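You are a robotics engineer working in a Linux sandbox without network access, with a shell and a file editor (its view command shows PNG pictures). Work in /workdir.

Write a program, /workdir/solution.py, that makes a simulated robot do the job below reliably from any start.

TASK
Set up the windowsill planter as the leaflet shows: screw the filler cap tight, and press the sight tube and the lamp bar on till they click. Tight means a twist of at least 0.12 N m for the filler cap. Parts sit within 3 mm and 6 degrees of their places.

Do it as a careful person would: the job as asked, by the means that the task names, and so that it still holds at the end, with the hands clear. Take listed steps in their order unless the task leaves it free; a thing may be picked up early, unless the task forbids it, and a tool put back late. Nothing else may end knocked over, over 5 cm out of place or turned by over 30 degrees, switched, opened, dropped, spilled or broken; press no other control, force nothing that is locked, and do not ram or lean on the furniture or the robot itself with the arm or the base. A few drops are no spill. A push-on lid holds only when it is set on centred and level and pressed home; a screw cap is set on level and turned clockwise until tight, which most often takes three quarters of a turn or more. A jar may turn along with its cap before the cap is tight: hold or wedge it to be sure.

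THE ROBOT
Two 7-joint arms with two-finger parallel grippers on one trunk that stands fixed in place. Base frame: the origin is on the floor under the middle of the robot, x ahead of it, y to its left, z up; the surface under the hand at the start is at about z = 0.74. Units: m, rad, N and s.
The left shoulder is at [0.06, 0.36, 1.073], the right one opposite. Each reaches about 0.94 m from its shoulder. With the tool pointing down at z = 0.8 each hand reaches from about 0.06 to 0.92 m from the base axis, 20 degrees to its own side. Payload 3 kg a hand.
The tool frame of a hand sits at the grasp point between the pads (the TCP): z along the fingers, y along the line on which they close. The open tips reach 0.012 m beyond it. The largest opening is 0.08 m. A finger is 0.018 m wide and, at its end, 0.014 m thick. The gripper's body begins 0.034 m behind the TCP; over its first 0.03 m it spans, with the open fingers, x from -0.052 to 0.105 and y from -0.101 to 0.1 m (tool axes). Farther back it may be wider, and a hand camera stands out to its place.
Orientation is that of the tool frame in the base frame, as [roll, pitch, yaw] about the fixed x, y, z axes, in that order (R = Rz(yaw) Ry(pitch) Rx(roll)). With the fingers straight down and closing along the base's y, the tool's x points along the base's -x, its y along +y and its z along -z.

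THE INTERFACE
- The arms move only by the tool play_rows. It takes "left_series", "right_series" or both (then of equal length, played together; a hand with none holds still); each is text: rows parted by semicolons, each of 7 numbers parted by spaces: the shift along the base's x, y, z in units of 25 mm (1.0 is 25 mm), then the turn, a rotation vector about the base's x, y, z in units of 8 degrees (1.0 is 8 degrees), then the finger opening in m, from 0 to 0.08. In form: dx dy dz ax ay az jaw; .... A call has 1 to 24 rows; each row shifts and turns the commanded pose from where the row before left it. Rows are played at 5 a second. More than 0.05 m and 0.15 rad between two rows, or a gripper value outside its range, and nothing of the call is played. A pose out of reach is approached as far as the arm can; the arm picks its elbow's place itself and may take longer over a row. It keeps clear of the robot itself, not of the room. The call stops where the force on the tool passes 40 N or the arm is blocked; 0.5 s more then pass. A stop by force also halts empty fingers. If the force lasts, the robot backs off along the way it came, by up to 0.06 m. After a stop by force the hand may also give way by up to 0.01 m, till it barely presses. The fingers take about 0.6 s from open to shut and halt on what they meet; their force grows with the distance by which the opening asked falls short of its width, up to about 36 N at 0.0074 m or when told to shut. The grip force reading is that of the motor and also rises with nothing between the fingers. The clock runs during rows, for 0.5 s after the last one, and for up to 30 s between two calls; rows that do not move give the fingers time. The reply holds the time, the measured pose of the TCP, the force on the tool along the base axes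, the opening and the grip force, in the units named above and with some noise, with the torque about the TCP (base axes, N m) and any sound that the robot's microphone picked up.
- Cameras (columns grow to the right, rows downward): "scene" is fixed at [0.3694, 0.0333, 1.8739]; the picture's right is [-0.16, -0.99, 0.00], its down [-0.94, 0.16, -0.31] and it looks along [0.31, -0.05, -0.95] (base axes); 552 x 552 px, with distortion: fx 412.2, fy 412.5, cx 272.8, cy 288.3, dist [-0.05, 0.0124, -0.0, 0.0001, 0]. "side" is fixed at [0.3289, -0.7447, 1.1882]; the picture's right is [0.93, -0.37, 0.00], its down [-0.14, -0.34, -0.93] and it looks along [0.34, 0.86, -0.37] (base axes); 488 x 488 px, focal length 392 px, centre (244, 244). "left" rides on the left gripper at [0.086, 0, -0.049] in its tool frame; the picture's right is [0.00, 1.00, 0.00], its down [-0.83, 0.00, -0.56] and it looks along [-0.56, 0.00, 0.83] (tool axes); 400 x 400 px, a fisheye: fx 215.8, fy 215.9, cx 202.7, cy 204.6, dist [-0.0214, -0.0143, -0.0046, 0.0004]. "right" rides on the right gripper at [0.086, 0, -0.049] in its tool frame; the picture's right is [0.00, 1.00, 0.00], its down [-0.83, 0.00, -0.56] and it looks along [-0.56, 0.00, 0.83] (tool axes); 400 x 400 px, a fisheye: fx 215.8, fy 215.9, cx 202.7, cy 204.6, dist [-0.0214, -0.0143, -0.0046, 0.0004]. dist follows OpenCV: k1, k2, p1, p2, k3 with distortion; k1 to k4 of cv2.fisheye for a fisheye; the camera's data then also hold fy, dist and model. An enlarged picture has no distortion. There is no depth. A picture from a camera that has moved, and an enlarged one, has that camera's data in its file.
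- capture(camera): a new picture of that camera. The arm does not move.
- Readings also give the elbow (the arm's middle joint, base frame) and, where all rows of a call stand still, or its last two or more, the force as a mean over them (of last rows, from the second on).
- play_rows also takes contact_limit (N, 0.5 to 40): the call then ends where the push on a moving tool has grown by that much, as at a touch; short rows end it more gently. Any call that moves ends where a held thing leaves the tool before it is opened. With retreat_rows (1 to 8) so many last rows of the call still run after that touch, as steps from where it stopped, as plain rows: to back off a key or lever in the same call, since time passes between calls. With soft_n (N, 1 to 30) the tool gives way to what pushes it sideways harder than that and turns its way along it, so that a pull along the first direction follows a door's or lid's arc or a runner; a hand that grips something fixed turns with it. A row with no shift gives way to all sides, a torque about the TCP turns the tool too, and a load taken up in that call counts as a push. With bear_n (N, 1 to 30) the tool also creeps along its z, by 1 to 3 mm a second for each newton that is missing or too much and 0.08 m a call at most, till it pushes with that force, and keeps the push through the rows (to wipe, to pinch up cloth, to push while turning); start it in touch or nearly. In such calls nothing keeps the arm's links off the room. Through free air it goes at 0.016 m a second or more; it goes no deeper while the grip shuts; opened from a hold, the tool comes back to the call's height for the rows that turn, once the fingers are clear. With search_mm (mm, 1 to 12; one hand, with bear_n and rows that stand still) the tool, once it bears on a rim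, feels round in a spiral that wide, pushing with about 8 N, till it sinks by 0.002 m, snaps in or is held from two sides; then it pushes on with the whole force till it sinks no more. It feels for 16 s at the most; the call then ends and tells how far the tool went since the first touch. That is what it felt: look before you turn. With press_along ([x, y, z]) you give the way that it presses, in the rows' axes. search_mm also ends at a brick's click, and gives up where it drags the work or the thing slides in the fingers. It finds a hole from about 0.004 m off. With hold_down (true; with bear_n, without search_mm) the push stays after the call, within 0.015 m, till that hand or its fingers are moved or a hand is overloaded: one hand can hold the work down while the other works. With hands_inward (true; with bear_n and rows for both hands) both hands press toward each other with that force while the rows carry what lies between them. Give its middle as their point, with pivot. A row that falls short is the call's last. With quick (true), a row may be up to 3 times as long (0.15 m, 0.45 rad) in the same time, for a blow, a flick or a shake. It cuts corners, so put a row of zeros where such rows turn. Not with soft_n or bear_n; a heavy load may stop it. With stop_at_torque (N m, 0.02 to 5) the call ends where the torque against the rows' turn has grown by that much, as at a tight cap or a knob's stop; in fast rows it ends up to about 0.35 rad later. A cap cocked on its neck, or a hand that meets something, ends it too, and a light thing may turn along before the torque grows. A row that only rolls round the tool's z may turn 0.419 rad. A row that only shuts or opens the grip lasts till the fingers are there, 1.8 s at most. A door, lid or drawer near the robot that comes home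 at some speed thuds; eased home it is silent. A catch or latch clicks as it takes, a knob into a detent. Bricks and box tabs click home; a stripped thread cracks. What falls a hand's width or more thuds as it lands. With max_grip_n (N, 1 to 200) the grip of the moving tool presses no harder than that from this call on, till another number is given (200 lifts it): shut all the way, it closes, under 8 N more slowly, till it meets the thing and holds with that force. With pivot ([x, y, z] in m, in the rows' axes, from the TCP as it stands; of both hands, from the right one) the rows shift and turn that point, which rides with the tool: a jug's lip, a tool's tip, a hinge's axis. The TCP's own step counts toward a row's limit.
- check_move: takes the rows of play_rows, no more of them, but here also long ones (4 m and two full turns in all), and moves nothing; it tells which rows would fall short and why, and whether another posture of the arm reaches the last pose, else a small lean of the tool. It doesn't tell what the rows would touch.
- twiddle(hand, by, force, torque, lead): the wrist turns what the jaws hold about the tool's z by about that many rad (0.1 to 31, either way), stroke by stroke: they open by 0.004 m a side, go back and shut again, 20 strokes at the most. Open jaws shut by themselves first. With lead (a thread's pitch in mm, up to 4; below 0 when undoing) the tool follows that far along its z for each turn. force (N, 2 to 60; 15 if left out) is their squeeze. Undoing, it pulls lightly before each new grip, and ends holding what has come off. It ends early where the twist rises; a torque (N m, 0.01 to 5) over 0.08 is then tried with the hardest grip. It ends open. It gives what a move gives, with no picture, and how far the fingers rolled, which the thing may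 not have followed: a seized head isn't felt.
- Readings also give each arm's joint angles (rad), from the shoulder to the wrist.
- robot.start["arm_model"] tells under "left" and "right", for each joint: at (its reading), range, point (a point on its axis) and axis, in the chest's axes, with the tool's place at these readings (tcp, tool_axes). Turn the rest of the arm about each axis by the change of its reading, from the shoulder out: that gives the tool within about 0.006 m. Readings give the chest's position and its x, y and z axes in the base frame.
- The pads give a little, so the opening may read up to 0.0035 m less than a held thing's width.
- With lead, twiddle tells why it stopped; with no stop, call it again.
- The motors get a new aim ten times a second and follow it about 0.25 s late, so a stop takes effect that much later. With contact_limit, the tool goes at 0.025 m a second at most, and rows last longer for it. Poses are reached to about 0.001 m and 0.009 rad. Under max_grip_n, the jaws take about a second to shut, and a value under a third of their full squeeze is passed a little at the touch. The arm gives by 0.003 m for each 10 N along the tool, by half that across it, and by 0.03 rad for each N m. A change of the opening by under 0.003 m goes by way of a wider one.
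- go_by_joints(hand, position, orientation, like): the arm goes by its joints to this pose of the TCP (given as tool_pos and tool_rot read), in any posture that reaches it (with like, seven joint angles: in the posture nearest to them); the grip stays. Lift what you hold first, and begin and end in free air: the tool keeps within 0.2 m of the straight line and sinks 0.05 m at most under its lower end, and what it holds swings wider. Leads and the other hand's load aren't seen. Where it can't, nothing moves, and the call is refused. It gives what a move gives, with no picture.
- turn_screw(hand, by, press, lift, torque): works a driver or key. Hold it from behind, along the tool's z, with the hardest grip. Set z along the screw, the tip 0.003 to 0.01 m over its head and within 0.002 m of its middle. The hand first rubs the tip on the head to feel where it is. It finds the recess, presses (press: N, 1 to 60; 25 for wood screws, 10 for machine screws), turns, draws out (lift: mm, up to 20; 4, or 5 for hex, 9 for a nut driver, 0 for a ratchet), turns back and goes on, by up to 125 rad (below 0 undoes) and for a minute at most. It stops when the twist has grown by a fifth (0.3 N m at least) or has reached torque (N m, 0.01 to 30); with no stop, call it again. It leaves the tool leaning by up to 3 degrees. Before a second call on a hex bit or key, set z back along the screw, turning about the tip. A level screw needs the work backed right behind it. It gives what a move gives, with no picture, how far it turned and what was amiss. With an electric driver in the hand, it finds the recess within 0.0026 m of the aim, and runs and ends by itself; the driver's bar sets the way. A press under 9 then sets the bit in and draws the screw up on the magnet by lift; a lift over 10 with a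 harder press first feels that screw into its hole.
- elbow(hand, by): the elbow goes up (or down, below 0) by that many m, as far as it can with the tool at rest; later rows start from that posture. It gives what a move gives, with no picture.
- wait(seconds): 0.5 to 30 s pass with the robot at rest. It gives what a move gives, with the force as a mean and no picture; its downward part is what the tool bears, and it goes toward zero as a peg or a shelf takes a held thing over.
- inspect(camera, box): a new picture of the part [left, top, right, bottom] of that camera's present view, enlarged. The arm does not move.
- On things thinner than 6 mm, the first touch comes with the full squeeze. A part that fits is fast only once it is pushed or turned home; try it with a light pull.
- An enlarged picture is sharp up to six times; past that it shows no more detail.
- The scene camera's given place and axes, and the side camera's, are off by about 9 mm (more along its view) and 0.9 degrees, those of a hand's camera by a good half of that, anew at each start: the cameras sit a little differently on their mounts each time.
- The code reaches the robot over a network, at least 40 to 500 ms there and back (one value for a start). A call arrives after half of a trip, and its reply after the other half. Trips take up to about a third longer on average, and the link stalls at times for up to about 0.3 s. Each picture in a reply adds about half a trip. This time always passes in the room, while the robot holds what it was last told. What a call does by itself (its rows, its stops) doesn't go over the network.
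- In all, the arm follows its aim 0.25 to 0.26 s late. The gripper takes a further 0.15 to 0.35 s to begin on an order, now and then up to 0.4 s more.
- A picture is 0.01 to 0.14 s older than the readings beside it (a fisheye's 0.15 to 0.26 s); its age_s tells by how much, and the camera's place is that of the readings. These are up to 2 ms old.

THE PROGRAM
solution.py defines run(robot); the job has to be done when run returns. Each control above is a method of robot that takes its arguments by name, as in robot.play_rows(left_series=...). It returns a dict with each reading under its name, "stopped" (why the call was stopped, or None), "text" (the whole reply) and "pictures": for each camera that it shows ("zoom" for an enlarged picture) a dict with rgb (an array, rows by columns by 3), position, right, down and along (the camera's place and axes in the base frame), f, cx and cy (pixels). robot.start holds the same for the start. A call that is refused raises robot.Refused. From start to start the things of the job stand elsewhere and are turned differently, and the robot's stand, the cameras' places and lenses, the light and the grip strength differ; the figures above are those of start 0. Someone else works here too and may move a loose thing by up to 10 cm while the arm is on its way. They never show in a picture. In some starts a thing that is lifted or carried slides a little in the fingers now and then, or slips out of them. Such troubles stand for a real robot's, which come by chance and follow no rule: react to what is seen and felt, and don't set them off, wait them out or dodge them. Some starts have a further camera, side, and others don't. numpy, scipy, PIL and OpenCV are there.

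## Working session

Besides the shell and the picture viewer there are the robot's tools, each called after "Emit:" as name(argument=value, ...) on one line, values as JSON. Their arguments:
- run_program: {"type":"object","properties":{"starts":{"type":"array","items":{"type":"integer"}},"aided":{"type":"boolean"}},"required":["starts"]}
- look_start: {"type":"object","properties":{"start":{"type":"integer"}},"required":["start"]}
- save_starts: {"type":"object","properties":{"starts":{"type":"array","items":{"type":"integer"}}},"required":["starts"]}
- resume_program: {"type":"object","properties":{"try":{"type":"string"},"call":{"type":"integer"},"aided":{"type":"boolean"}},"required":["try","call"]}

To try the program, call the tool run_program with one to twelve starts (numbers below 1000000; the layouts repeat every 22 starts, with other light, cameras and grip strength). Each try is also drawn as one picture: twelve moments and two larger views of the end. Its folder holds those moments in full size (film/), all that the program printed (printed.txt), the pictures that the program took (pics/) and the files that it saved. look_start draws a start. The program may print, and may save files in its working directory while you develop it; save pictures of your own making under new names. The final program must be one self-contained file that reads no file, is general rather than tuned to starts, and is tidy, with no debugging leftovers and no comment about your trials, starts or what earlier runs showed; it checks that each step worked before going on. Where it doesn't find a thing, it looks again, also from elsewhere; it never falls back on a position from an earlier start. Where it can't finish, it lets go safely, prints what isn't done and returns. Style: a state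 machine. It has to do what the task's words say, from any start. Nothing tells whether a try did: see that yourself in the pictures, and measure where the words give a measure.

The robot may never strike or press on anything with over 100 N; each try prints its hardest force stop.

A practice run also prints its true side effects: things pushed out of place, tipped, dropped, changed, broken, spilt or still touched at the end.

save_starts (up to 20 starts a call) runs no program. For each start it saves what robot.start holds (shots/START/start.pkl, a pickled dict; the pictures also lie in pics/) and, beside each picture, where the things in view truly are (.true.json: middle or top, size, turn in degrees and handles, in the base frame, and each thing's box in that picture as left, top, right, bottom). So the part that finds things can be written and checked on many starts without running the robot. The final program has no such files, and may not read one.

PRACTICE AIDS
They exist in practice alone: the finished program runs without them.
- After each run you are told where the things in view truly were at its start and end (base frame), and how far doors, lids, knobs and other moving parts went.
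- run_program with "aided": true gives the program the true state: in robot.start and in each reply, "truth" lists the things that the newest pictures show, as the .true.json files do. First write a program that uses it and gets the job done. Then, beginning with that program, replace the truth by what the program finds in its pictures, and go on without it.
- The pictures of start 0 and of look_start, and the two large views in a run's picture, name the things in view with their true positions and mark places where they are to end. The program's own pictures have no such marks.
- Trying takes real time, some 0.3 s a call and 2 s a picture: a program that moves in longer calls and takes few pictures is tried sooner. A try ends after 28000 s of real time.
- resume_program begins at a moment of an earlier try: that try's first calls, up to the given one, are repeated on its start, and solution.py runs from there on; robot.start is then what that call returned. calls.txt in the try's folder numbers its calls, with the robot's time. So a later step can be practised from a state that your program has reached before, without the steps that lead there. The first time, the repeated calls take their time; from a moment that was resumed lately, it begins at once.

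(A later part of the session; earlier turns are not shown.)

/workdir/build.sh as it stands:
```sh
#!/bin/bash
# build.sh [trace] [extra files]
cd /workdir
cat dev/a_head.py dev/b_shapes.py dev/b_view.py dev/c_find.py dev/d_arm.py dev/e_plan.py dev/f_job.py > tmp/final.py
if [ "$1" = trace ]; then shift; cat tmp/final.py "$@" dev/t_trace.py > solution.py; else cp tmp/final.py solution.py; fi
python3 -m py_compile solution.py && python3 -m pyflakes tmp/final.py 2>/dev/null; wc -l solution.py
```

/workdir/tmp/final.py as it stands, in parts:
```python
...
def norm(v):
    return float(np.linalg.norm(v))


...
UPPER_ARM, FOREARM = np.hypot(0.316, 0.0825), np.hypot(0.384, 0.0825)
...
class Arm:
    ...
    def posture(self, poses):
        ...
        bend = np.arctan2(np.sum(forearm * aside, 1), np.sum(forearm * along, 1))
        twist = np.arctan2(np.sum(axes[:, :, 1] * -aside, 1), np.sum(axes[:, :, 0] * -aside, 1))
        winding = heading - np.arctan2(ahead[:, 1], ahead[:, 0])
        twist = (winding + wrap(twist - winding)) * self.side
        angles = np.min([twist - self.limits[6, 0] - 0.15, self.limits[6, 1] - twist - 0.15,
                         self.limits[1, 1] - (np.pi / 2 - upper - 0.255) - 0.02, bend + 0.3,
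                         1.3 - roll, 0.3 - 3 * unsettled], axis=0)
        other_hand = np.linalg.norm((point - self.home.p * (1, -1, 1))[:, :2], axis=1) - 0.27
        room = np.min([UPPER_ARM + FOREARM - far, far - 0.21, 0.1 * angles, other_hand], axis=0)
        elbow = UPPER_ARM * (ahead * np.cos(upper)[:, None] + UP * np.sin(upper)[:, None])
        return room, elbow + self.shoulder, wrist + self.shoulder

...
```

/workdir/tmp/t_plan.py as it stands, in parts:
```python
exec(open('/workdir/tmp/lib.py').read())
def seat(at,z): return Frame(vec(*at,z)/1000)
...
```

```bash
cd /workdir; sed -n 361,710p dev/f_job.py
```

```text
                break
            middle = vec(x, y, TABLE)
            self.use_nearer(middle)
            arm = self.arm
            pose = Space(bench.things).vantage(arm, middle, arm.bearing(middle), -0.1, 0.38)
            if not pose:
                continue
            self.travel(pose)
            views = [arm.look()] + [arm.look(patch_of_table(x + ahead, y + aside, 0.1))
                                    for ahead, aside in itertools.product((-0.09, 0.09), repeat=2)]
            overhead = Overhead(views, arm.wood, middle - 0.21, middle + 0.21)
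            for part in recognise(overhead, self.missing, bench.things, changed=bench.changed):
                part.frame, support = bench.measure([arm.look(part.skin)], part, 0.008)
                if support > SEEN + 0.15:
                    bench.loose.append(part)
        self.searched = True
        return self.scout

    def scout(self):
        """Looks closely at the lamp post, which is tall enough to be in an arm's way, and at what may have fallen."""
        bench = self.bench
        for part in sorted(bench.loose, key=lambda part: part.kind != "post"):
            if part.doubtful or part.kind == "post":
                self.use_nearer(part.frame.p)
                self.go_to_see(part, self.arm.bearing(part.frame.p))
                (bench.examine if part.doubtful else bench.refresh)(self.arm.look(), part)
        return self.search if self.missing and not self.searched else self.choose

    def search_seat(self):
        """Looks whether a part that is nowhere else has dropped into its seat."""
        part = Thing(self.steps[0].kind, self.bench.tank.frame @ self.steps[0].frame)
        self.go_to_see(part, self.arm.bearing(part.frame.p))
        if HANDLING[part.kind].click or not self.see_seated(part, SEEN + 0.2):
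            raise Trouble(f"no {part.kind} is to be seen")
        self.bench.mounted.append(part)
        self.steps.pop(0)
        return self.choose

    def choose(self):
        """Plans the next move for the leaflet's next step."""
        bench = self.bench
        if bench.on_tank("cap") and not self.cap_tight:
            return self.tighten
        if not self.steps:
            return None
        step = self.steps[0]
        parts = [part for part in bench.loose if part.kind == step.kind]
        if not parts:
            return self.search_seat
        goal = bench.tank.frame @ step.frame
        self.plan = plan_step(self.arms, parts, goal, bench.things, bench.loose, bench.overhead)
        if not self.plan and bench.on_tank("deck") and not self.dragged:
            self.plan = plan_drag(self.arms, parts[0], goal, bench.things, bench.planter)
        if not self.plan:
            raise Trouble(f"no hand can get at the {step.kind}")
        self.use(self.plan.arm)
        return self.approach

    def approach(self):
        """Looks at the part from near by, and plans again with what is seen."""
        plan, part = self.plan, self.plan.part
        self.arm.jaw = (self.how.width + JAW_PLAYS[0]) / 1000
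        self.go_to_see(part, plan.pick.heading)
        self.sight = self.arm.look()
        self.bench.refresh(self.sight, part)
        fresh = plan_move([self.arm], part, plan.goal, self.bench.others(part))
        if not fresh:
            self.note(f"there is less room round the {part.kind} than there seemed to be")
            return self.choose
        self.plan = replace(fresh, purpose=plan.purpose)
        return self.pick

    # ------------------------------------------------------------ moving a part

    def pick(self):
        """Measures the part from right over it, grips it and lifts it."""
        plan, part, arm = self.plan, self.plan.part, self.arm
        arm.jaw = plan.opening / 1000
        self.travel(plan.pick.raised(LIFT))
        close = arm.look(part.skin)
        self.bench.confirm([close], part, 0.005)
        part.frame, _ = self.bench.measure([close, self.sight], part, 0.002)
        plan.pick = Pose.of(part.frame @ plan.load.frame.inverse(), plan.pick.heading)
        arm.settle(plan.pick.raised(LIFT - 0.004))
        arm.move(plan.pick.raised(0.004), speed=0.025, contact_limit=5)
        if part.lying and not arm.go(plan.pick.raised(-0.002), speed=0.012, contact_limit=3):
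            plan.pick = plan.pick.level(arm.pose.p[2] + 0.002)      # the fingertips have met the table
        arm.settle(plan.pick)
        arm.set_jaw(0)
        self.feel_grip(part.kind)
        if plan.purpose == "drag":
            return self.drag
        self.bench.loose.remove(part)
        self.held = Thing(part.kind, arm.pose.frame.inverse() @ part.frame)
        arm.move(arm.aim.raised(LIFT), speed=0.06)
        self.feel_held()
        self.seat, self.attempt = self.bench.tank.frame.inverse() @ plan.goal, 0
        return self.align if plan.purpose == "seat" else self.set_aside

    def peek(self, hover):
        """A pose near the hover pose from which the camera sees past the held part."""
        space = Space(self.bench.things)
        poses = [hover.moved(self.bench.tank.frame.R @ offset / 1000) for offset in self.how.peeks]
        return next((pose for pose in poses if space.free(self.arm, [pose], 0.012, self.how.width, self.held)), hover)

    def see_held(self, view):
        """Measures how the part sits in the fingers, between which it may have slid or swung."""
        tool, fits = self.arm.pose.frame, []
        solids = LAMP_BAR if self.held.kind == "bar" else SHAPES[self.held.kind]
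        for slide, swing in itertools.product((0, 0.013, 0.026), (0, -0.11, 0.11, -0.22, 0.22)):
            guess = (tool @ Frame(np.zeros(3), turn((0, swing, 0))) @ self.held.frame).raised(-slide)
            ways = freedoms(guess, tool, 0.002, 0.0005, 0.002, 0.02, 0.04, 0.01)
            frame, support = locate([view], solids, guess, ways, freedoms(guess, tool, x=0.005, z=0.007, pitch=0.06))
            fits.append((support - 0.6 * abs(swing) - 1.5 * slide, frame))
            if support > 0.93:
                break
        support, frame = max(fits, key=lambda fit: fit[0])
        if support < SEEN:
            raise Trouble(f"the {self.held.kind} is not seen in the fingers")
        self.held.frame = tool.inverse() @ frame

    def see_seat(self, views, slack):
        """Measures what the held part goes on. Gives the seat's frame."""
        bench = self.bench
        if self.how.on == "post":
            return bench.leaning_with_post(views[0], bench.tank.frame @ self.seat)
        bench.measure_tank(views, slack)
        seat = bench.tank.frame @ self.seat
        return bench.centred_on_pot(views, seat) if self.how.on == "pot" else seat

    def align(self):
        """Measures the held part and its seat, from over that."""
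        arm = self.arm
        self.travel(self.peek(self.hovering_over(self.bench.tank.frame @ self.seat)))
        wide = arm.look().behind([self.carried])
        target = self.see_seat([wide], 0.015)
        self.travel(self.hovering_over(target))
        close = arm.look(np.vstack([self.carried.skin, Thing(self.held.kind, target).skin]))
        self.see_held(close)
        self.target = self.see_seat([wide, close.behind([self.carried])], 0.002)
        return self.lower

    def sink(self, target):
        """Lowers the held part till it meets something; gives how far it stays over the target."""
        arm, goal = self.arm, self.holding_at(target)
        arm.settle(goal.raised(self.how.entry / 1000 + 0.003), self.held.frame.p, 0.0008)
        for _ in range(4):
            before = arm.pose.p[2]
            arm.go(arm.aim.level(goal.p[2] - 0.003), speed=0.012, contact_limit=self.how.push)
            short = self.carried.frame.p[2] - target.p[2]
            if short < DEPTH_TOLERANCE / 2 or before - arm.pose.p[2] < 0.0007:
                break
        self.feel_held()
        return short

    def centre(self, target):
        """Brings a part that has play in its seat to the middle of that."""
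        if norm((self.carried.frame.p - target.p)[:2]) > 0.001:
            self.arm.settle(self.holding_at(target).level(self.arm.pose.p[2] + 0.001), self.held.frame.p, 0.0009)

    def lower(self):
        """Seats the part, and presses it till it clicks if it is one that does."""
        arm, target = self.arm, self.target.moved(vec(*RETRIES[self.attempt], 0) / 1000)
        arm.heard = ""
        short = self.sink(target)
        if self.how.click and short < 2 * DEPTH_TOLERANCE:
            arm.bear(self.how.click)
        seated = "snap" in arm.heard if self.how.click else short < DEPTH_TOLERANCE
        if seated and self.how.on == "pot":
            self.centre(target)
        if seated:
            return self.release
        self.attempt += 1
        arm.move(arm.aim.level(self.hovering_over(self.target).p[2]), speed=0.04)
        if self.attempt == len(RETRIES):
            raise Trouble(f"the {self.held.kind} does not go in")
        wrong_end = self.held.kind == "tube" and self.plan.part.lying and self.attempt > 1
        return self.lay_back if wrong_end else self.align

    def lay_back(self):
        """Lays down again a fallen tube that does not go on, so as to take it by its other end."""
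        self.note("the tube does not go on with this end")
        self.put_back()
        self.bench.loose.append(Thing("tube", self.plan.part.frame @ Frame(2 * MIDDLE["tube"], DOWN)))
        return self.choose

    def let_go(self):
        if self.arm.force[2] > 3:
            self.arm.bear(1.5)
        self.arm.set_jaw(self.plan.opening / 1000)
        self.held = None
        self.arm.move(self.arm.aim.raised(LIFT), speed=0.06, rest=2)

    def set_aside(self):
        """Stands the held part on the table for later."""
        plan = self.plan
        self.travel(self.hovering_over(plan.goal))
        self.see_held(self.arm.look(self.carried.skin))
        if self.sink(plan.goal) > 2 * DEPTH_TOLERANCE:
            raise Trouble(f"something lies where the {plan.part.kind} was to wait")
        self.bench.loose.append(Thing(plan.part.kind, plan.goal))
        self.let_go()
        return self.choose

    def drag(self):
        """Slides the planter by the deck's fin."""
        arm, bench = self.arm, self.bench
        shift = (self.plan.goal.p - self.plan.part.frame.p) * (1, 1, 0)
        self.dragged = True
        arm.move(arm.aim.moved(shift), speed=0.015, rest=1, contact_limit=10)
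        bench.move_tank(bench.tank.frame.moved(shift))
        self.let_go()
        bench.measure_tank([arm.look()], 0.01)
        return self.choose

    def release(self):
        self.bench.mounted.append(Thing(self.steps.pop(0).kind, self.target))
        self.let_go()
        return self.check

    def see_seated(self, part, least=0.3):
        """Whether the hand camera shows a mounted part at its seat."""
        shown, target = HANDLING[part.kind].shown / 1000, part.frame
        solids = [solid.altered(shown) for solid in SHAPES[part.kind] if solid.high > shown]
        points = np.vstack([solid.points for solid in solids])
        frame, support = locate([self.arm.look(target.out(points))], solids, target,
                                freedoms(target, None, 0.002, 0.002, 0.002, 0.02, 0.02, 0.01),
                                freedoms(target, x=0.004, y=0.004))
        sway = 0.015 * (target.p[2] - TABLE)
        return support > least and norm((frame.out(points) - target.out(points)).mean(0)) < 0.0035 + sway

    def see_planter(self, pivot=None, swivel=0.0):
        bench = self.bench
        self.go_to_see(bench.on_tank("deck") or bench.tank, self.arm.bearing(bench.tank.frame.p))
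        bench.measure_tank([self.arm.look()], 0.01, pivot, swivel)

    def check(self):
        """Looks whether the part stayed in its seat; measures the planter now if the next part would hide it."""
        part = self.bench.mounted[-1]
        seated = self.how.click or self.see_seated(part)
        if not seated or any(step.kind in ("deck", "bar") for step in self.steps[:1]):
            self.see_planter()
        if not (seated or self.see_seated(part)):
            self.bench.mounted.pop()
            self.steps.insert(0, Thing(part.kind, self.seat))
            raise Trouble(f"the {part.kind} is not seen in its seat")
        self.setbacks = 0
        return self.survey if self.missing else self.choose

    # ------------------------------------------------------------ the cap

    def cap_grip(self, heading):
        return Pose.at((self.bench.tank.frame @ CAP_HOME).p + 0.0183 * UP, heading)

    def stroke_of(self, arm):
        """The longest run of headings, clockwise, through which an arm can turn the cap."""
        space = Space(self.bench.others(self.bench.on_tank("cap")))
        headings = arm.bearing(self.cap_grip(0).p) + np.arange(3.6, -3.7, -0.1)
        runs = itertools.groupby(headings, lambda heading: space.free(arm, [self.cap_grip(heading)], 0.004, 44))
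        return max((list(run) for free, run in runs if free), key=len, default=[])[1:-1]

    def snug(self):
        """Turns the cap on by small steps under a firm push; whether the twist rose to that of a tight one."""
        arm, twists = self.arm, []
        arm.bear(16)
        for _ in range(30):
            arm.move(Pose.at(arm.aim.p, arm.aim.heading - 0.012))
            twists.append(arm.moment[2])
            if sum(twists[-4:]) > 4 * CAP_TORQUE:
                return True
            if len(twists) > 7 and np.mean(twists[-4:]) < CAP_TORQUE / 4:
                break
        return False

    def turn_cap(self, first, last):
        """One stroke, pressing down so that the tank does not turn along; whether the cap got tight."""
        arm = self.arm
        arm.move(self.cap_grip(first))
        arm.settle(self.cap_grip(first), tolerance=0.001)
        arm.set_jaw(0)
        self.feel_grip("cap")
        arm.bear(8)
        end = Pose.at(arm.aim.p - CAP_PITCH * (first - last) / (2 * np.pi) * UP, last)
        tight = not arm.go(end, swing=0.55, stop_at_torque=0.11) and self.snug()
        arm.bear(1.5)
        arm.set_jaw(0.046)
        return tight

    def tighten(self):
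        """Screws the cap down, stroke by stroke."""
        bench = self.bench
        stroke, arm = max(((self.stroke_of(arm), arm) for arm in self.arms), key=lambda option: len(option[0]))
        if len(stroke) < 5:
            raise Trouble("there is no room to turn the cap")
        self.use(arm)
        middle, half = (stroke[0] + stroke[-1]) / 2, min(stroke[0] - stroke[-1], CAP_STROKE) / 2
        arm.jaw = 0.046
        self.travel(self.cap_grip(middle + half).raised(LIFT))
        bench.measure_tank([arm.look()], 0.015)
        arm.settle(self.cap_grip(middle + half).raised(0.04))
        arm.move(self.cap_grip(middle + half), speed=0.025, contact_limit=5)
        tight = any(self.turn_cap(middle + half, middle - half) for _ in range(int(15 / half)))
        arm.move(arm.aim.raised(LIFT), speed=0.06, rest=2)
        cap = bench.on_tank("cap")
        cap.frame = bench.tank.frame @ CAP_HOME
        self.cap_tight = tight and self.see_seated(cap)
        self.see_planter(cap.frame, 0.3)
        if not self.cap_tight:
            raise Trouble("the cap is not tight")
        return self.choose

    # ------------------------------------------------------------ when things go wrong

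    def put_back(self):
        """Stands a held part where it came from, opens the fingers and draws them up."""
        arm = self.arm
        if self.held and arm.width > 0.005:
            back = Pose.of(self.plan.part.frame @ self.held.frame.inverse(), self.plan.pick.heading)
            high = max(arm.aim.p[2], back.p[2] + 0.22)
            way = self.way_to(arm, back.raised(LIFT)) or (arm.aim.level(high), back.level(high), back.raised(LIFT))
            arm.go(*way, speed=0.1, rest=2)
            arm.go(arm.aim.level(back.p[2] - 0.004), speed=0.02, contact_limit=3)
        self.held = None
        if arm.jaw == 0:
            arm.set_jaw(arm.width + JAW_PLAYS[1] / 1000)
        if arm.aim.p[2] < arm.home.p[2] - LIFT:
            arm.go(arm.aim.raised(LIFT), speed=0.06)

    def recover(self):
        """Frees the hand, so as to look at everything anew and try another way."""
        self.arm.mishaps.append(self.arm.aim)
        self.put_back()
        return self.survey

    def finish(self):
        """Lets go, takes the hands clear and tells how far the job got."""
        with contextlib.suppress(*self.troubles):
            if self.arm.jaw == 0:
                self.put_back()
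        for arm in self.arms:
            with contextlib.suppress(*self.troubles):
                self.park(arm)
        left = [f"seat the {step.kind}" for step in self.steps] + ["tighten the cap"] * (not self.cap_tight)
        print("Not done: " + ", ".join(left) if left else "The planter is set up.")


def run(robot):
    Job(robot).run()
```

```bash
cd /workdir; ls runs | tail -12; for d in runs/030*; do echo $d; grep -c "out of reach" $d/calls.log; done 2>/dev/null; awk 'length>120{print FILENAME": "FNR}' tmp/final.py
```

```text
029_start3
029_start5
029_start7
029_start92
030_start1
030_start12
030_start13
030_start14
030_start19
030_start21
030_start4
030_start8
runs/030_start1
0
runs/030_start12
0
runs/030_start13
0
runs/030_start14
0
runs/030_start19
0
runs/030_start21
0
runs/030_start4
0
runs/030_start8
0
```

```bash
cd /workdir; ls runs/030_start1; grep -n -i "reach" runs/030_start1/*.txt runs/030_start1/*.log runs/030_start19/*.txt runs/030_start19/*.log | cut -c1-400 | head -20; cat dev/t_trace.py
```

```text
calls.log
calls.txt
film
film.png
fits.pkl
log.txt
pics
printed.txt
solution.py
runs/030_start1/log.txt:135:     #248   REACH F [ 1.   0.9 -0.7] z0.8849
runs/030_start1/log.txt:136:  EXC Trouble('a pose was out of reach') ['set_aside:1805', 'travel:1543', 'move:897']
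runs/030_start1/log.txt:137:PRINT Setback: a pose was out of reach
runs/030_start1/log.txt:139:     #249   REACH F [-0.1  0.5 -0.7] z0.8862
runs/030_start1/log.txt:142:     #253   REACH F [-0.1 -0.3  0.7] z0.9047
runs/030_start1/log.txt:143:  EXC Trouble('a pose was out of reach') ['survey:1577', 'park:1537', 'move:897']
runs/030_start1/log.txt:144:PRINT Setback: a pose was out of reach
runs/030_start1/log.txt:147:     #254   REACH F [-0.2  0.  -0.8] z0.9041
runs/030_start1/printed.txt:3:Setback: a pose was out of reach
runs/030_start1/printed.txt:4:Setback: a pose was out of reach
runs/030_start19/log.txt:131:     #197   REACH F [ 0.3  0.4 -0.4] z0.8642
runs/030_start19/log.txt:132:  EXC Trouble('a pose was out of reach') ['set_aside:1805', 'travel:1543', 'move:897']
runs/030_start19/log.txt:133:PRINT Setback: a pose was out of reach
runs/030_start19/printed.txt:3:Setback: a pose was out of reach


# ================= development trace (never part of the final program)
import builtins, os, pickle, signal, sys, time, traceback
np.set_printoptions(suppress=True, precision=1, linewidth=200)
_T = dict(job=None, truth=[], pic=0, fits=[])
def log(*a):
    with open('log.txt', 'a') as f: builtins.print(*a, file=f)
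def print(*a):
    builtins.print(*a); log('PRINT', *a)
def _late(*_):
    log('WATCHDOG', [f.name for f in traceback.extract_stack()][-14:]); pickle.dump(_T['fits'], open('fits.pkl', 'wb')); os._exit(3)
signal.signal(signal.SIGALRM, _late); signal.alarm(WATCHDOG if 'WATCHDOG' in globals() else 3000)

class _Robot:
    def __init__(self, robot): self._r = robot; self.start = robot.start; self.Refused = robot.Refused; self.n = 0; self.t = 0
    def __getattr__(self, name):
        def call(**k):
            w = time.time(); r = getattr(self._r, name)(**k); self.n += 1; self.t = r.get('time_s', self.t)
            h = 'right' if 'right_series' in k else 'left' if 'left_series' in k else _T['job'].arm.name
            with open('calls.log', 'a') as out:
                head = (self.n, '%.1f real %.1f' % (self.t, time.time() - w), '<'.join([f.name for f in traceback.extract_stack(limit=6)][-3::-1]))
                if h + '_tool_rot' in r:
                    f = read_frame(r, h)
                    builtins.print(*head, h[0], 'rows', k.get(h + '_series', '').count(';') + 1, np.round(1000 * f.p, 1), 'h %.2f' % f.yaw, 'F', vec(*r[h + '_ft_force']), 'M', r[h + '_moment'], 'w %.1f' % (1000 * r[h + '_grip_width']), r.get('stopped') or '', r.get('heard') or '', file=out)
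                else: builtins.print(*head, name, file=out)
            if r.get('pictures'):
                _T['truth'] = r.get('truth', []); _T['pic'] = self.n
            if h + '_tool_rot' in r and (r.get('stopped') or r.get('heard') or 'out of reach' in r['text']):
                a = _T['job'].arm
                log('     #%d' % self.n, (r.get('stopped') or '').split('): ')[-1][:70], r.get('heard') or '', 'REACH' * ('out of reach' in r['text']), 'F', vec(*r[a.name + '_ft_force']), 'z%.4f' % r[a.name + '_tool_pos'][2])
            return r
        return call

_view_init = View.__init__
def _init(self, picture, mount=np.zeros(6)):
    _view_init(self, picture, mount); self.number, self.truth = _T['pic'], _T['truth']
    self.meta = {k: v for k, v in picture.items() if k != 'rgb'}; self.mount = mount.copy()
View.__init__ = _init

_KIND = {id(v): k for k, v in SHAPES.items()}; _KIND[id(DECKED)] = 'tank'
def _error(kind, frame, truth):
    pts = frame.out(np.vstack([s.points for s in SHAPES[kind] if s.colour]))
    own = np.vstack([s.points for s in BULK[kind]] + [[(0, 0, 0)]]); mid = frame.out((own.min(0) + own.max(0)) / 2)
    ts = [t for t in truth if t['name'].split()[-1] == kind]
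    if not ts: return ''
    t = min(ts, key=lambda t: norm(mid - t['centre']))
    e = 1000 * (mid - t['centre'])
    return 'err %s tilt %.1f/%d' % (e, np.degrees(frame.tilt), t['tilt']) + (' yaw %.1f' % np.degrees(wrap(frame.yaw - np.radians(t['yaw']), np.pi / 2)) if kind in ('tank', 'deck', 'bar', 'post') else '')
_locate = locate
def locate(views, solids, frame, ways, slack):
    out, support = _locate(views, solids, frame, ways, slack)
    who = sys._getframe(1).f_code.co_name
    if who == 'measure': who = sys._getframe(2).f_code.co_name
    if who == 'confirm': who = 'c_' + sys._getframe(3).f_code.co_name
    kind = _KIND.get(id(solids)) or getattr(sys._getframe(1).f_locals.get('part'), 'kind', 'tank')
    if who not in ('<listcomp>', 'fit_mount', 'examine', '_examined'): log('   fit %-12s %-8s #%s sup %.2f n%s moved %s' % (who, kind, [v.number for v in views], support, [len(outline(v, solids, out)[0]) for v in views], 1000 * (out.p - frame.p)), _error(kind, out, views[0].truth))
    P = lambda f: (f.p, f.R); S = lambda s: dict(s.__dict__, points=None)
    _T['fits'].append(dict(who=who, kind=kind, views=[dict(number=v.number, meta=v.meta, mount=v.mount, truth=v.truth, screens=[(S(s), P(f)) for s, f in v.screens]) for v in views], solids=[S(s) for s in solids], frame=P(frame), ways=ways, slack=slack, out=P(out), support=support))
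    return out, support

def _traced(name):
    inner = getattr(Job, name)
    def state(self):
        if name not in ('approach', 'release', 'lower', 'check'): log('%s t=%.0f #%d cpu %.0f' % (name, self.robot.t, self.robot.n, time.process_time()), self.steps[0].kind if self.steps else '')
        try: nxt = inner(self)
        except Exception as e:
            log('  EXC', repr(e), [f.name + ':%d' % f.lineno for f in traceback.extract_tb(e.__traceback__)[1:]]); raise
        p = self.plan
        if name in ('choose', 'approach') and p and nxt:
            log('  plan %s %s worth %.2f at %.3f,%.3f h %.2f lean %.2f -> h %.2f %s' % (p.part.kind, p.arm.name, p.worth, *p.part.frame.p[:2], p.pick.heading, -np.arcsin((about_z(-p.pick.heading) @ p.pick.frame.R)[0, 2]), p.place.heading, 'open %d ' % p.opening + ('' if p.purpose == 'seat' else p.purpose.upper() + ' %.2f,%.2f' % tuple(p.goal.p[:2]))))
        if name == 'survey': log('  found', ' '.join('%s%s(%.2f,%.2f)' % (t.kind[:4], '?%d' % np.degrees(t.frame.tilt) * t.doubtful, *t.frame.p[:2]) for t in self.bench.things))
        if name == 'calibrate': log('  mount', self.arm.name, 1000 * self.arm.mount, 'drift', 1000 * self.bench.drift, _error('tank', self.bench.tank.frame, _T['truth']))
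        if name == 'pick': log('  width %.1f' % (1000 * self.arm.width))
        return nxt
    setattr(Job, name, state)
for _n in STATES if 'STATES' in globals() else 'survey calibrate choose approach pick align lower set_aside drag release check tighten recover search scout search_seat finish lay_back'.split():
    if hasattr(Job, _n): _traced(_n)
_settle = Arm.settle
def _settled(self, goal, point=np.zeros(3), tolerance=0.0015):
    n = self.robot.n; _settle(self, goal, point, tolerance)
    with open('calls.log', 'a') as out: builtins.print('   settled in', self.robot.n - n, 'goal', np.round(1000 * goal.p, 1), 'err', 1000 * (self.pose.frame.out(point) - goal.frame.out(point)), 'rot', 1000 * turn_of(self.pose.frame.R @ goal.frame.R.T), file=out)
Arm.settle = _settled
_see_held = Job.see_held
def _seen_held(self, view):
    was = self.held.frame; _see_held(self, view); log('   held moved', 1000 * (self.held.frame.p - was.p), 'turn %.1f' % np.degrees(norm(turn_of(self.held.frame.R @ was.R.T))), 'w %.1f' % (1000 * self.arm.width), _error(self.held.kind, self.carried.frame, view.truth))
Job.see_held = _seen_held
_sink = Job.sink
def _sunk(self, target):
    short = _sink(self, target); log('  sink short %.1f try %d off %s F %s' % (1000 * short, self.attempt, 1000 * (self.carried.frame.p - target.p)[:2], self.arm.force)); return short
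Job.sink = _sunk
_examine = Bench.examine
def _examined(self, view, part):
    _examine(self, view, part); log('   examined', part.kind, '#%d' % view.number, 'kept' if part in self.loose else 'REFUTED', 1000 * part.middle, 'sup %.2f' % self.measure([view], part, 0.002)[1], _error(part.kind, part.frame, view.truth))
Bench.examine = _examined
_snug = Job.snug
def _snugged(self):
    h = self.arm.aim.heading; ok = _snug(self); log('  snug', ok, 'by %.3f' % (h - self.arm.aim.heading), 'F', self.arm.force, 'Mz %.2f' % self.arm.moment[2], 'z %.4f' % self.arm.pose.p[2]); return ok
Job.snug = _snugged

def run(robot):
    robot = _Robot(robot); job = _T['job'] = Job(robot)
    try: job.run()
    finally:
        pickle.dump(_T['fits'], open('fits.pkl', 'wb'))
        T = robot.capture(camera='scene').get('truth', [])
        log('END t=%.0f calls %d cpu %.0f' % (robot.t, robot.n, time.process_time()))
```

```bash
cd /workdir; sed -n 125,150p runs/030_start1/log.txt | cut -c1-220; grep -E "^(24[4-9]|25[0-6]) " runs/030_start1/calls.log | cut -c1-220; grep -E "^ *(24[7-9]|25[0-4])\b" runs/030_start1/calls.txt | cut -c1-300; sed -n 122,140p runs/030_start19/log.txt | cut -c1-220;  grep -E "^(19[4-9]|20[0-3]) " runs/030_start19/calls.log | cut -c1-220
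```

```text
choose t=439 #234 cpu 59 seedling
  plan seedling left worth 2.12 at 0.360,-0.227 h -4.70 lean -0.37 -> h -2.27 open 44 ASIDE 0.36,-0.20
   fit c_refresh    seedling #[236] sup 1.00 n[126] moved [-2.   0.9  0.1] err [-0.3  0.3  0.5] tilt 88.6/87
  plan seedling left worth 1.80 at 0.358,-0.226 h -4.68 lean -0.39 -> h -2.24 open 44 ASIDE 0.36,-0.20
pick t=444 #236 cpu 61 seedling
   fit c_pick       seedling #[239] sup 0.96 n[265] moved [-0.1 -0.9 -1.4] err [-0.8 -0.5  0.2] tilt 86.6/87
   fit pick         seedling #[239, 236] sup 0.93 n[265, 125] moved [ 0.2  0.3 -0. ] err [-0.8 -0.2  0.1] tilt 86.8/87
     #243 the force on the tool changed by as much as was asked; the commanded p   F [-0.2 -0.1 -0.5] z0.7647
  width 29.5
set_aside t=464 #246 cpu 62 seedling
     #248   REACH F [ 1.   0.9 -0.7] z0.8849
  EXC Trouble('a pose was out of reach') ['set_aside:1805', 'travel:1543', 'move:897']
PRINT Setback: a pose was out of reach
recover t=473 #248 cpu 62 seedling
     #249   REACH F [-0.1  0.5 -0.7] z0.8862
     #250 the force on the tool changed by as much as was asked; the commanded p   F [0.5 0.7 1.6] z0.7993
survey t=483 #252 cpu 62 seedling
     #253   REACH F [-0.1 -0.3  0.7] z0.9047
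  EXC Trouble('a pose was out of reach') ['survey:1577', 'park:1537', 'move:897']
PRINT Setback: a pose was out of reach
GIVEN UP seedling
recover t=486 #253 cpu 62 dome
     #254   REACH F [-0.2  0.  -0.8] z0.9041
survey t=487 #254 cpu 62 dome
  found leaf(0.85,0.13) yell(0.67,0.46) blue(0.67,-0.18) wall(1.04,0.00) wall(0.60,0.86) bar(0.66,-0.25) pot(0.41,0.40) pot(0.68,0.35) floa(0.48,0.29) cap(0.46,0.17) dome(0.79,-0.01) dome(0.45,0.00) dome(0.36,-0.03) seed
calibrate t=495 #263 cpu 69 dome
244 460.1 real 1.7 go<move<settle<_settled l rows 2 [ 356.5 -279.9  766.7] h 1.58 F [-0.3  0.9 -1. ] M [-0.03, -0.05, 0.01] w 44.5  
245 461.9 real 2.2 set_jaw<pick<state<run l rows 1 [ 356.4 -279.9  766.6] h 1.58 F [ 0.7  0.4 -0.1] M [-0.03, 0.0, -0.02] w 29.5  
246 463.7 real 2.2 go<move<pick<state l rows 5 [ 356.2 -280.8  813.7] h 1.58 F [-0.5  0.5 -0.5] M [0.02, -0.02, -0.02] w 29.5  
247 469.4 real 6.7 go<move<travel<set_aside l rows 24 [ 350.9 -218.7  885.6] h -2.62 F [ 0.5 -0.3 -0.7] M [0.02, 0.03, 0.04] w 29.5  
248 472.6 real 3.4 go<move<travel<set_aside l rows 9 [ 350.5 -209.1  884.9] h -2.31 F [ 1.   0.9 -0.7] M [0.02, 0.0, 0.01] w 29.4  
249 474.7 real 2.6 go<put_back<recover<state l rows 24 [ 351.6 -223.3  886.2] h -2.76 F [-0.1  0.5 -0.7] M [-0.03, 0.02, 0.01] w 29.4  
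250 480.1 real 7.2 go<put_back<recover<state l rows 24 [ 351.9 -224.7  799.3] h -2.76 F [0.5 0.7 1.6] M [0.02, 0.0, -0.01] w 29.4 stopped in row 24 (left hand): the force on the tool changed by as much as was asked; the 
251 481.7 real 1.7 set_jaw<put_back<recover<state l rows 1 [ 351.9 -224.8  799.4] h -2.76 F [-0.2  0.6  0. ] M [0.03, 0.01, 0.01] w 36.8  
252 483.3 real 1.8 go<put_back<recover<state l rows 5 [ 353. -224.  847.] h -2.76 F [ 0.3 -0.4 -1.1] M [0.01, -0.02, 0.01] w 36.8  
253 486.5 real 3.4 go<move<park<survey l rows 24 [ 352.5 -222.8  904.7] h -2.76 F [-0.1 -0.3  0.7] M [0.0, -0.01, -0.01] w 36.8  
254 487.4 real 0.7 go<put_back<recover<state l rows 5 [ 352.4 -222.6  904.1] h -2.76 F [-0.2  0.  -0.8] M [-0.02, -0.01, 0.01] w 36.8  
255 493.0 real 4.9 go<move<park<survey l rows 24 [ 299.3  437.1 1049.4] h -0.21 F [ 0.2 -0.5 -0.9] M [0.02, 0.02, 0.0] w 36.8  
256 494.7 real 1.4 go<move<park<survey l rows 5 [ 288.3  571.6 1051.1] h 0.30 F [ 1.  -0.1  0.1] M [0.02, -0.02, 0.0] w 36.8  
247 469.4 s play_rows
248 472.6 s play_rows
249 474.7 s play_rows
250 480.1 s play_rows
251 481.7 s play_rows
252 483.3 s play_rows
253 486.5 s play_rows
254 487.4 s play_rows
  plan seedling left worth 2.12 at 0.360,-0.227 h -4.70 lean -0.37 -> h -2.27 open 44 ASIDE 0.36,-0.20
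   fit c_refresh    seedling #[186] sup 1.00 n[115] moved [ 0.6 -0.9 -0.2] err [ 0.  -0.5 -0.2] tilt 89.2/87
  plan seedling left worth 1.59 at 0.361,-0.228 h -4.70 lean -0.41 -> h -2.25 open 44 ASIDE 0.36,-0.20
pick t=416 #186 cpu 52 seedling
   fit c_pick       seedling #[189] sup 0.96 n[266] moved [-0.3  0.1 -1.2] err [-0.6 -0.4  0.2] tilt 86.4/87
   fit pick         seedling #[189, 186] sup 0.97 n[266, 115] moved [0.2 0.  0. ] err [-0.5 -0.4  0.3] tilt 86.5/87
     #192 the force on the tool changed by as much as was asked; the commanded p   F [0.2 0.9 0.4] z0.7646
  width 29.0
set_aside t=437 #195 cpu 53 seedling
     #197   REACH F [ 0.3  0.4 -0.4] z0.8642
  EXC Trouble('a pose was out of reach') ['set_aside:1805', 'travel:1543', 'move:897']
PRINT Setback: a pose was out of reach
recover t=445 #197 cpu 53 seedling
     #200 the force on the tool changed by as much as was asked; the commanded p   F [ 0.5 -0.4  0.6] z0.7670
survey t=461 #202 cpu 53 seedling
  found leaf(0.85,0.19) yell(0.67,0.51) blue(0.66,-0.13) wall(1.04,0.00) wall(0.60,0.93) bar(0.66,-0.20) pot(0.41,0.55) pot(0.78,0.46) floa(0.53,0.23) cap(0.47,0.30) dome(0.49,0.12) dome(0.88,-0.11) dome(0.64,-0.06) seed
calibrate t=471 #211 cpu 63 seedling
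  mount left [10.  -2.4  3.9  3.3  7.1 -4.2] drift [  5.1 -12.9   0. ] err [-2.4 -1.2  0.5] tilt 0.0/0 yaw -0.7
scout t=471 #211 cpu 63 seedling
194 435.0 real 1.3 set_jaw<pick<state<run l rows 1 [ 359.3 -281.5  767. ] h 1.59 F [-0.4  0.6  0.8] M [0.0, -0.01, 0.02] w 29.0  
195 436.8 real 2.1 go<move<pick<state l rows 5 [ 360.2 -280.4  813.8] h 1.59 F [-0.1  0.   0. ] M [0.0, 0.0, 0.01] w 29.0  
196 442.4 real 7.3 go<move<travel<set_aside l rows 24 [ 352.  -218.5  885.7] h -2.62 F [-0.5  0.6  0. ] M [0.01, -0.01, -0.02] w 29.0  
197 445.3 real 5.2 go<move<travel<set_aside l rows 9 [ 352.  -205.8  864.2] h -2.24 F [ 0.3  0.4 -0.4] M [0.0, -0.01, -0.01] w 29.0  
198 451.0 real 8.5 go<put_back<recover<state l rows 24 [ 357.8 -276.2  884.8] h 1.82 F [ 0.8 -0.8 -0.5] M [-0.02, -0.01, 0.0] w 29.0  
199 453.4 real 3.4 go<put_back<recover<state l rows 8 [ 359.5 -282.9  813.1] h 1.59 F [-0.1  0.   0.6] M [-0.02, -0.01, -0.03] w 28.9  
200 457.1 real 5.6 go<put_back<recover<state l rows 14 [ 359.7 -283.7  767. ] h 1.59 F [ 0.5 -0.4  0.6] M [-0.03, -0.04, -0.01] w 28.9 stopped in row 14 (left hand): the force on the tool changed by as much as was asked;
201 458.8 real 1.7 set_jaw<put_back<recover<state l rows 1 [ 359.7 -283.6  767. ] h 1.59 F [ 0.2  0.4 -0.7] M [0.0, -0.02, 0.03] w 35.9  
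202 460.6 real 1.5 go<put_back<recover<state l rows 5 [ 359.  -283.9  814.7] h 1.60 F [-0.5 -0.8 -0.1] M [-0.01, 0.0, 0.01] w 35.9  
203 466.3 real 5.3 go<move<park<survey l rows 24 [ 324.1  143.9 1048.6] h -2.18 F [ 0.8 -0.2 -0.3] M [0.03, 0.01, -0.02] w 35.9  
```

View /workdir/runs/030_start1/film.png

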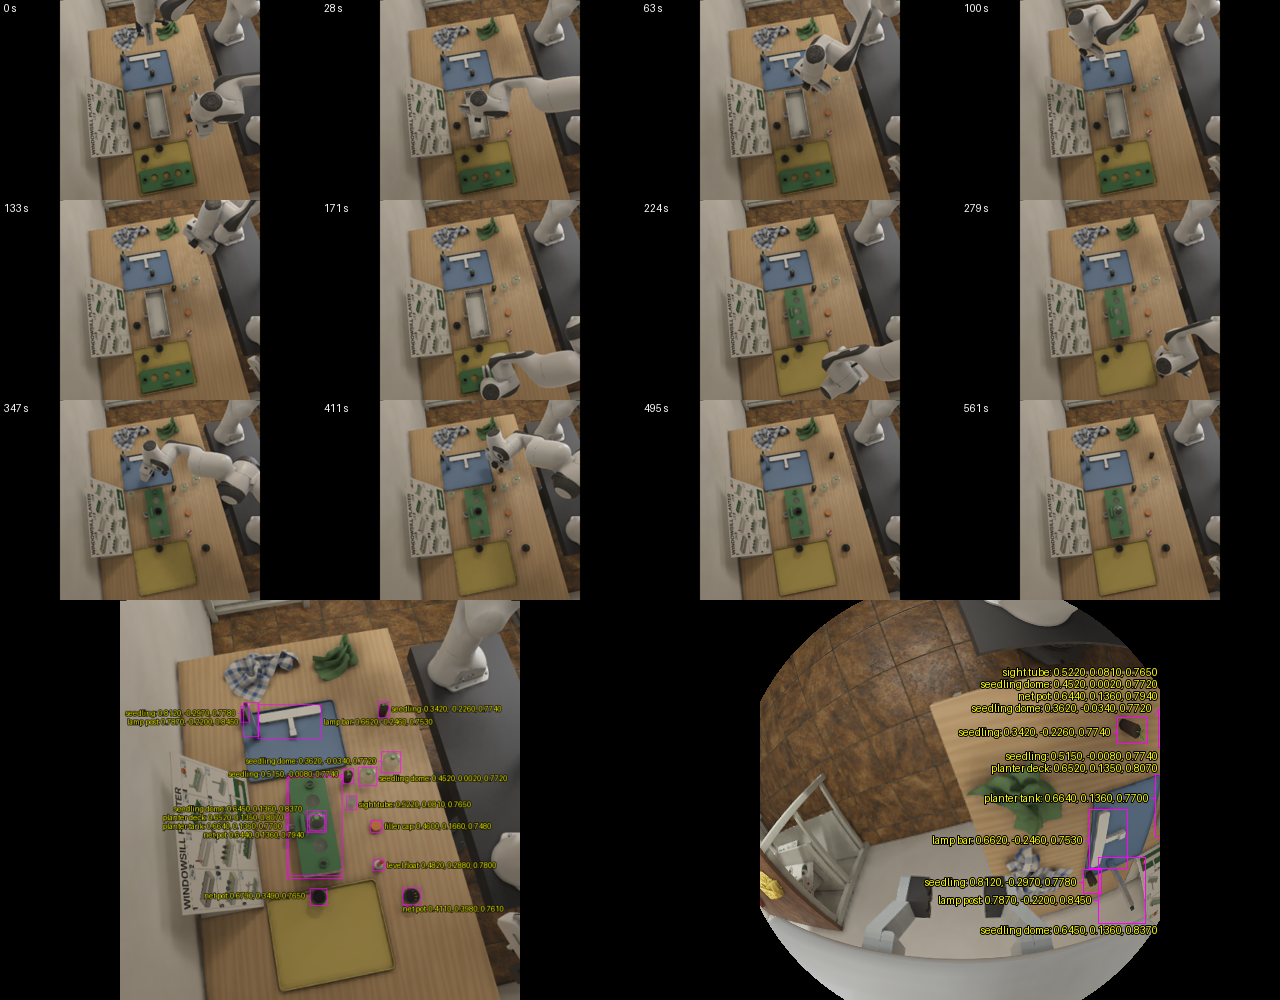

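```bash
cd /workdir; export OMP_NUM_THREADS=1; python3 - <<'E'
import sys; sys.path.insert(0,'/workdir/tmp'); from ed import *
sub('d_arm.py','''        room = np.min([UPPER_ARM + FOREARM - far, far - 0.21, 0.1 * angles, other_hand], axis=0)
''','''        other_shoulder = np.linalg.norm((flange + self.shoulder * (0, 2, 0))[:, :2], axis=1) - 0.27
        room = np.min([UPPER_ARM + FOREARM - far, far - 0.21, 0.1 * angles, other_hand, other_shoulder], axis=0)
''')
E
./build.sh; awk 'length>120{print FILENAME": "FNR}' tmp/final.py; cd tmp; (timeout 500 python3 t_plan.py 0 1 2 3 4 5 6 7 8 9 10 > p1.txt 2>&1 &  timeout 500 python3 t_plan.py 11 12 13 14 15 16 17 18 19 20 21 > p2.txt 2>&1; wait); cut -c1-200 p1.txt p2.txt | tail -50
```

```text
1957 solution.py
0 9s capL+0.33(1.9) seeL+0.33(2.6) posR+0.17(2.7)>0.46,-0.20 domR-0.75(1.9) barR(3.0)>0.46,-0.00
1 3s posR-0.50(2.7) barR+0.33(2.6)
2 4s 
3 3s potL+0.33(2.8)
4 4s seeR+0.33(2.2)
5 3s 
6 3s potL+0.33(2.7) seeL+0.50(2.2) domR+0.33(2.6) posR-0.50(2.7) barR+0.50(2.5)
7 3s 
8 4s posR(2.9)>0.41,0.05 barR+0.33(2.5)
9 16s posR(2.9)>0.41,-0.30 seeR+0.88(1.7)
10 3s 
11 10s capL+0.70(1.3) seeL+0.33(2.5) posR-0.50(2.7) barR+0.50(2.5)
12 3s potL+0.33(2.6)
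13 4s capL+0.33(2.3)
14 15s DRAG[-18.   0.   0.] capL+0.17(2.4) seeL(2.6)>0.46,0.05 domR+0.70(2.0) posR-0.50(2.7) barR+0.50(2.5)
15 6s capL+0.17(2.2) posR(3.1)>0.41,-0.35 seeR+0.33(2.7)
16 3s potL+0.70(1.9)>0.41,0.20
17 10s seeL+0.33(2.8)>0.46,0.30 capL+0.17(1.7) posR(2.8)>0.46,-0.30 domR-0.75(2.4) posR+0.33(2.8) barR+0.33(2.7)
18 4s domR-0.50(2.6)
19 4s posR(2.9)>0.41,-0.15 domR-0.50(2.5)
20 6s seeL+0.33(2.6) domL-0.50(2.7) posR+0.17(2.7)>0.46,-0.20 domR-0.75(2.4) barR+0.50(2.1)
21 6s posR(3.1)>0.41,-0.30
```

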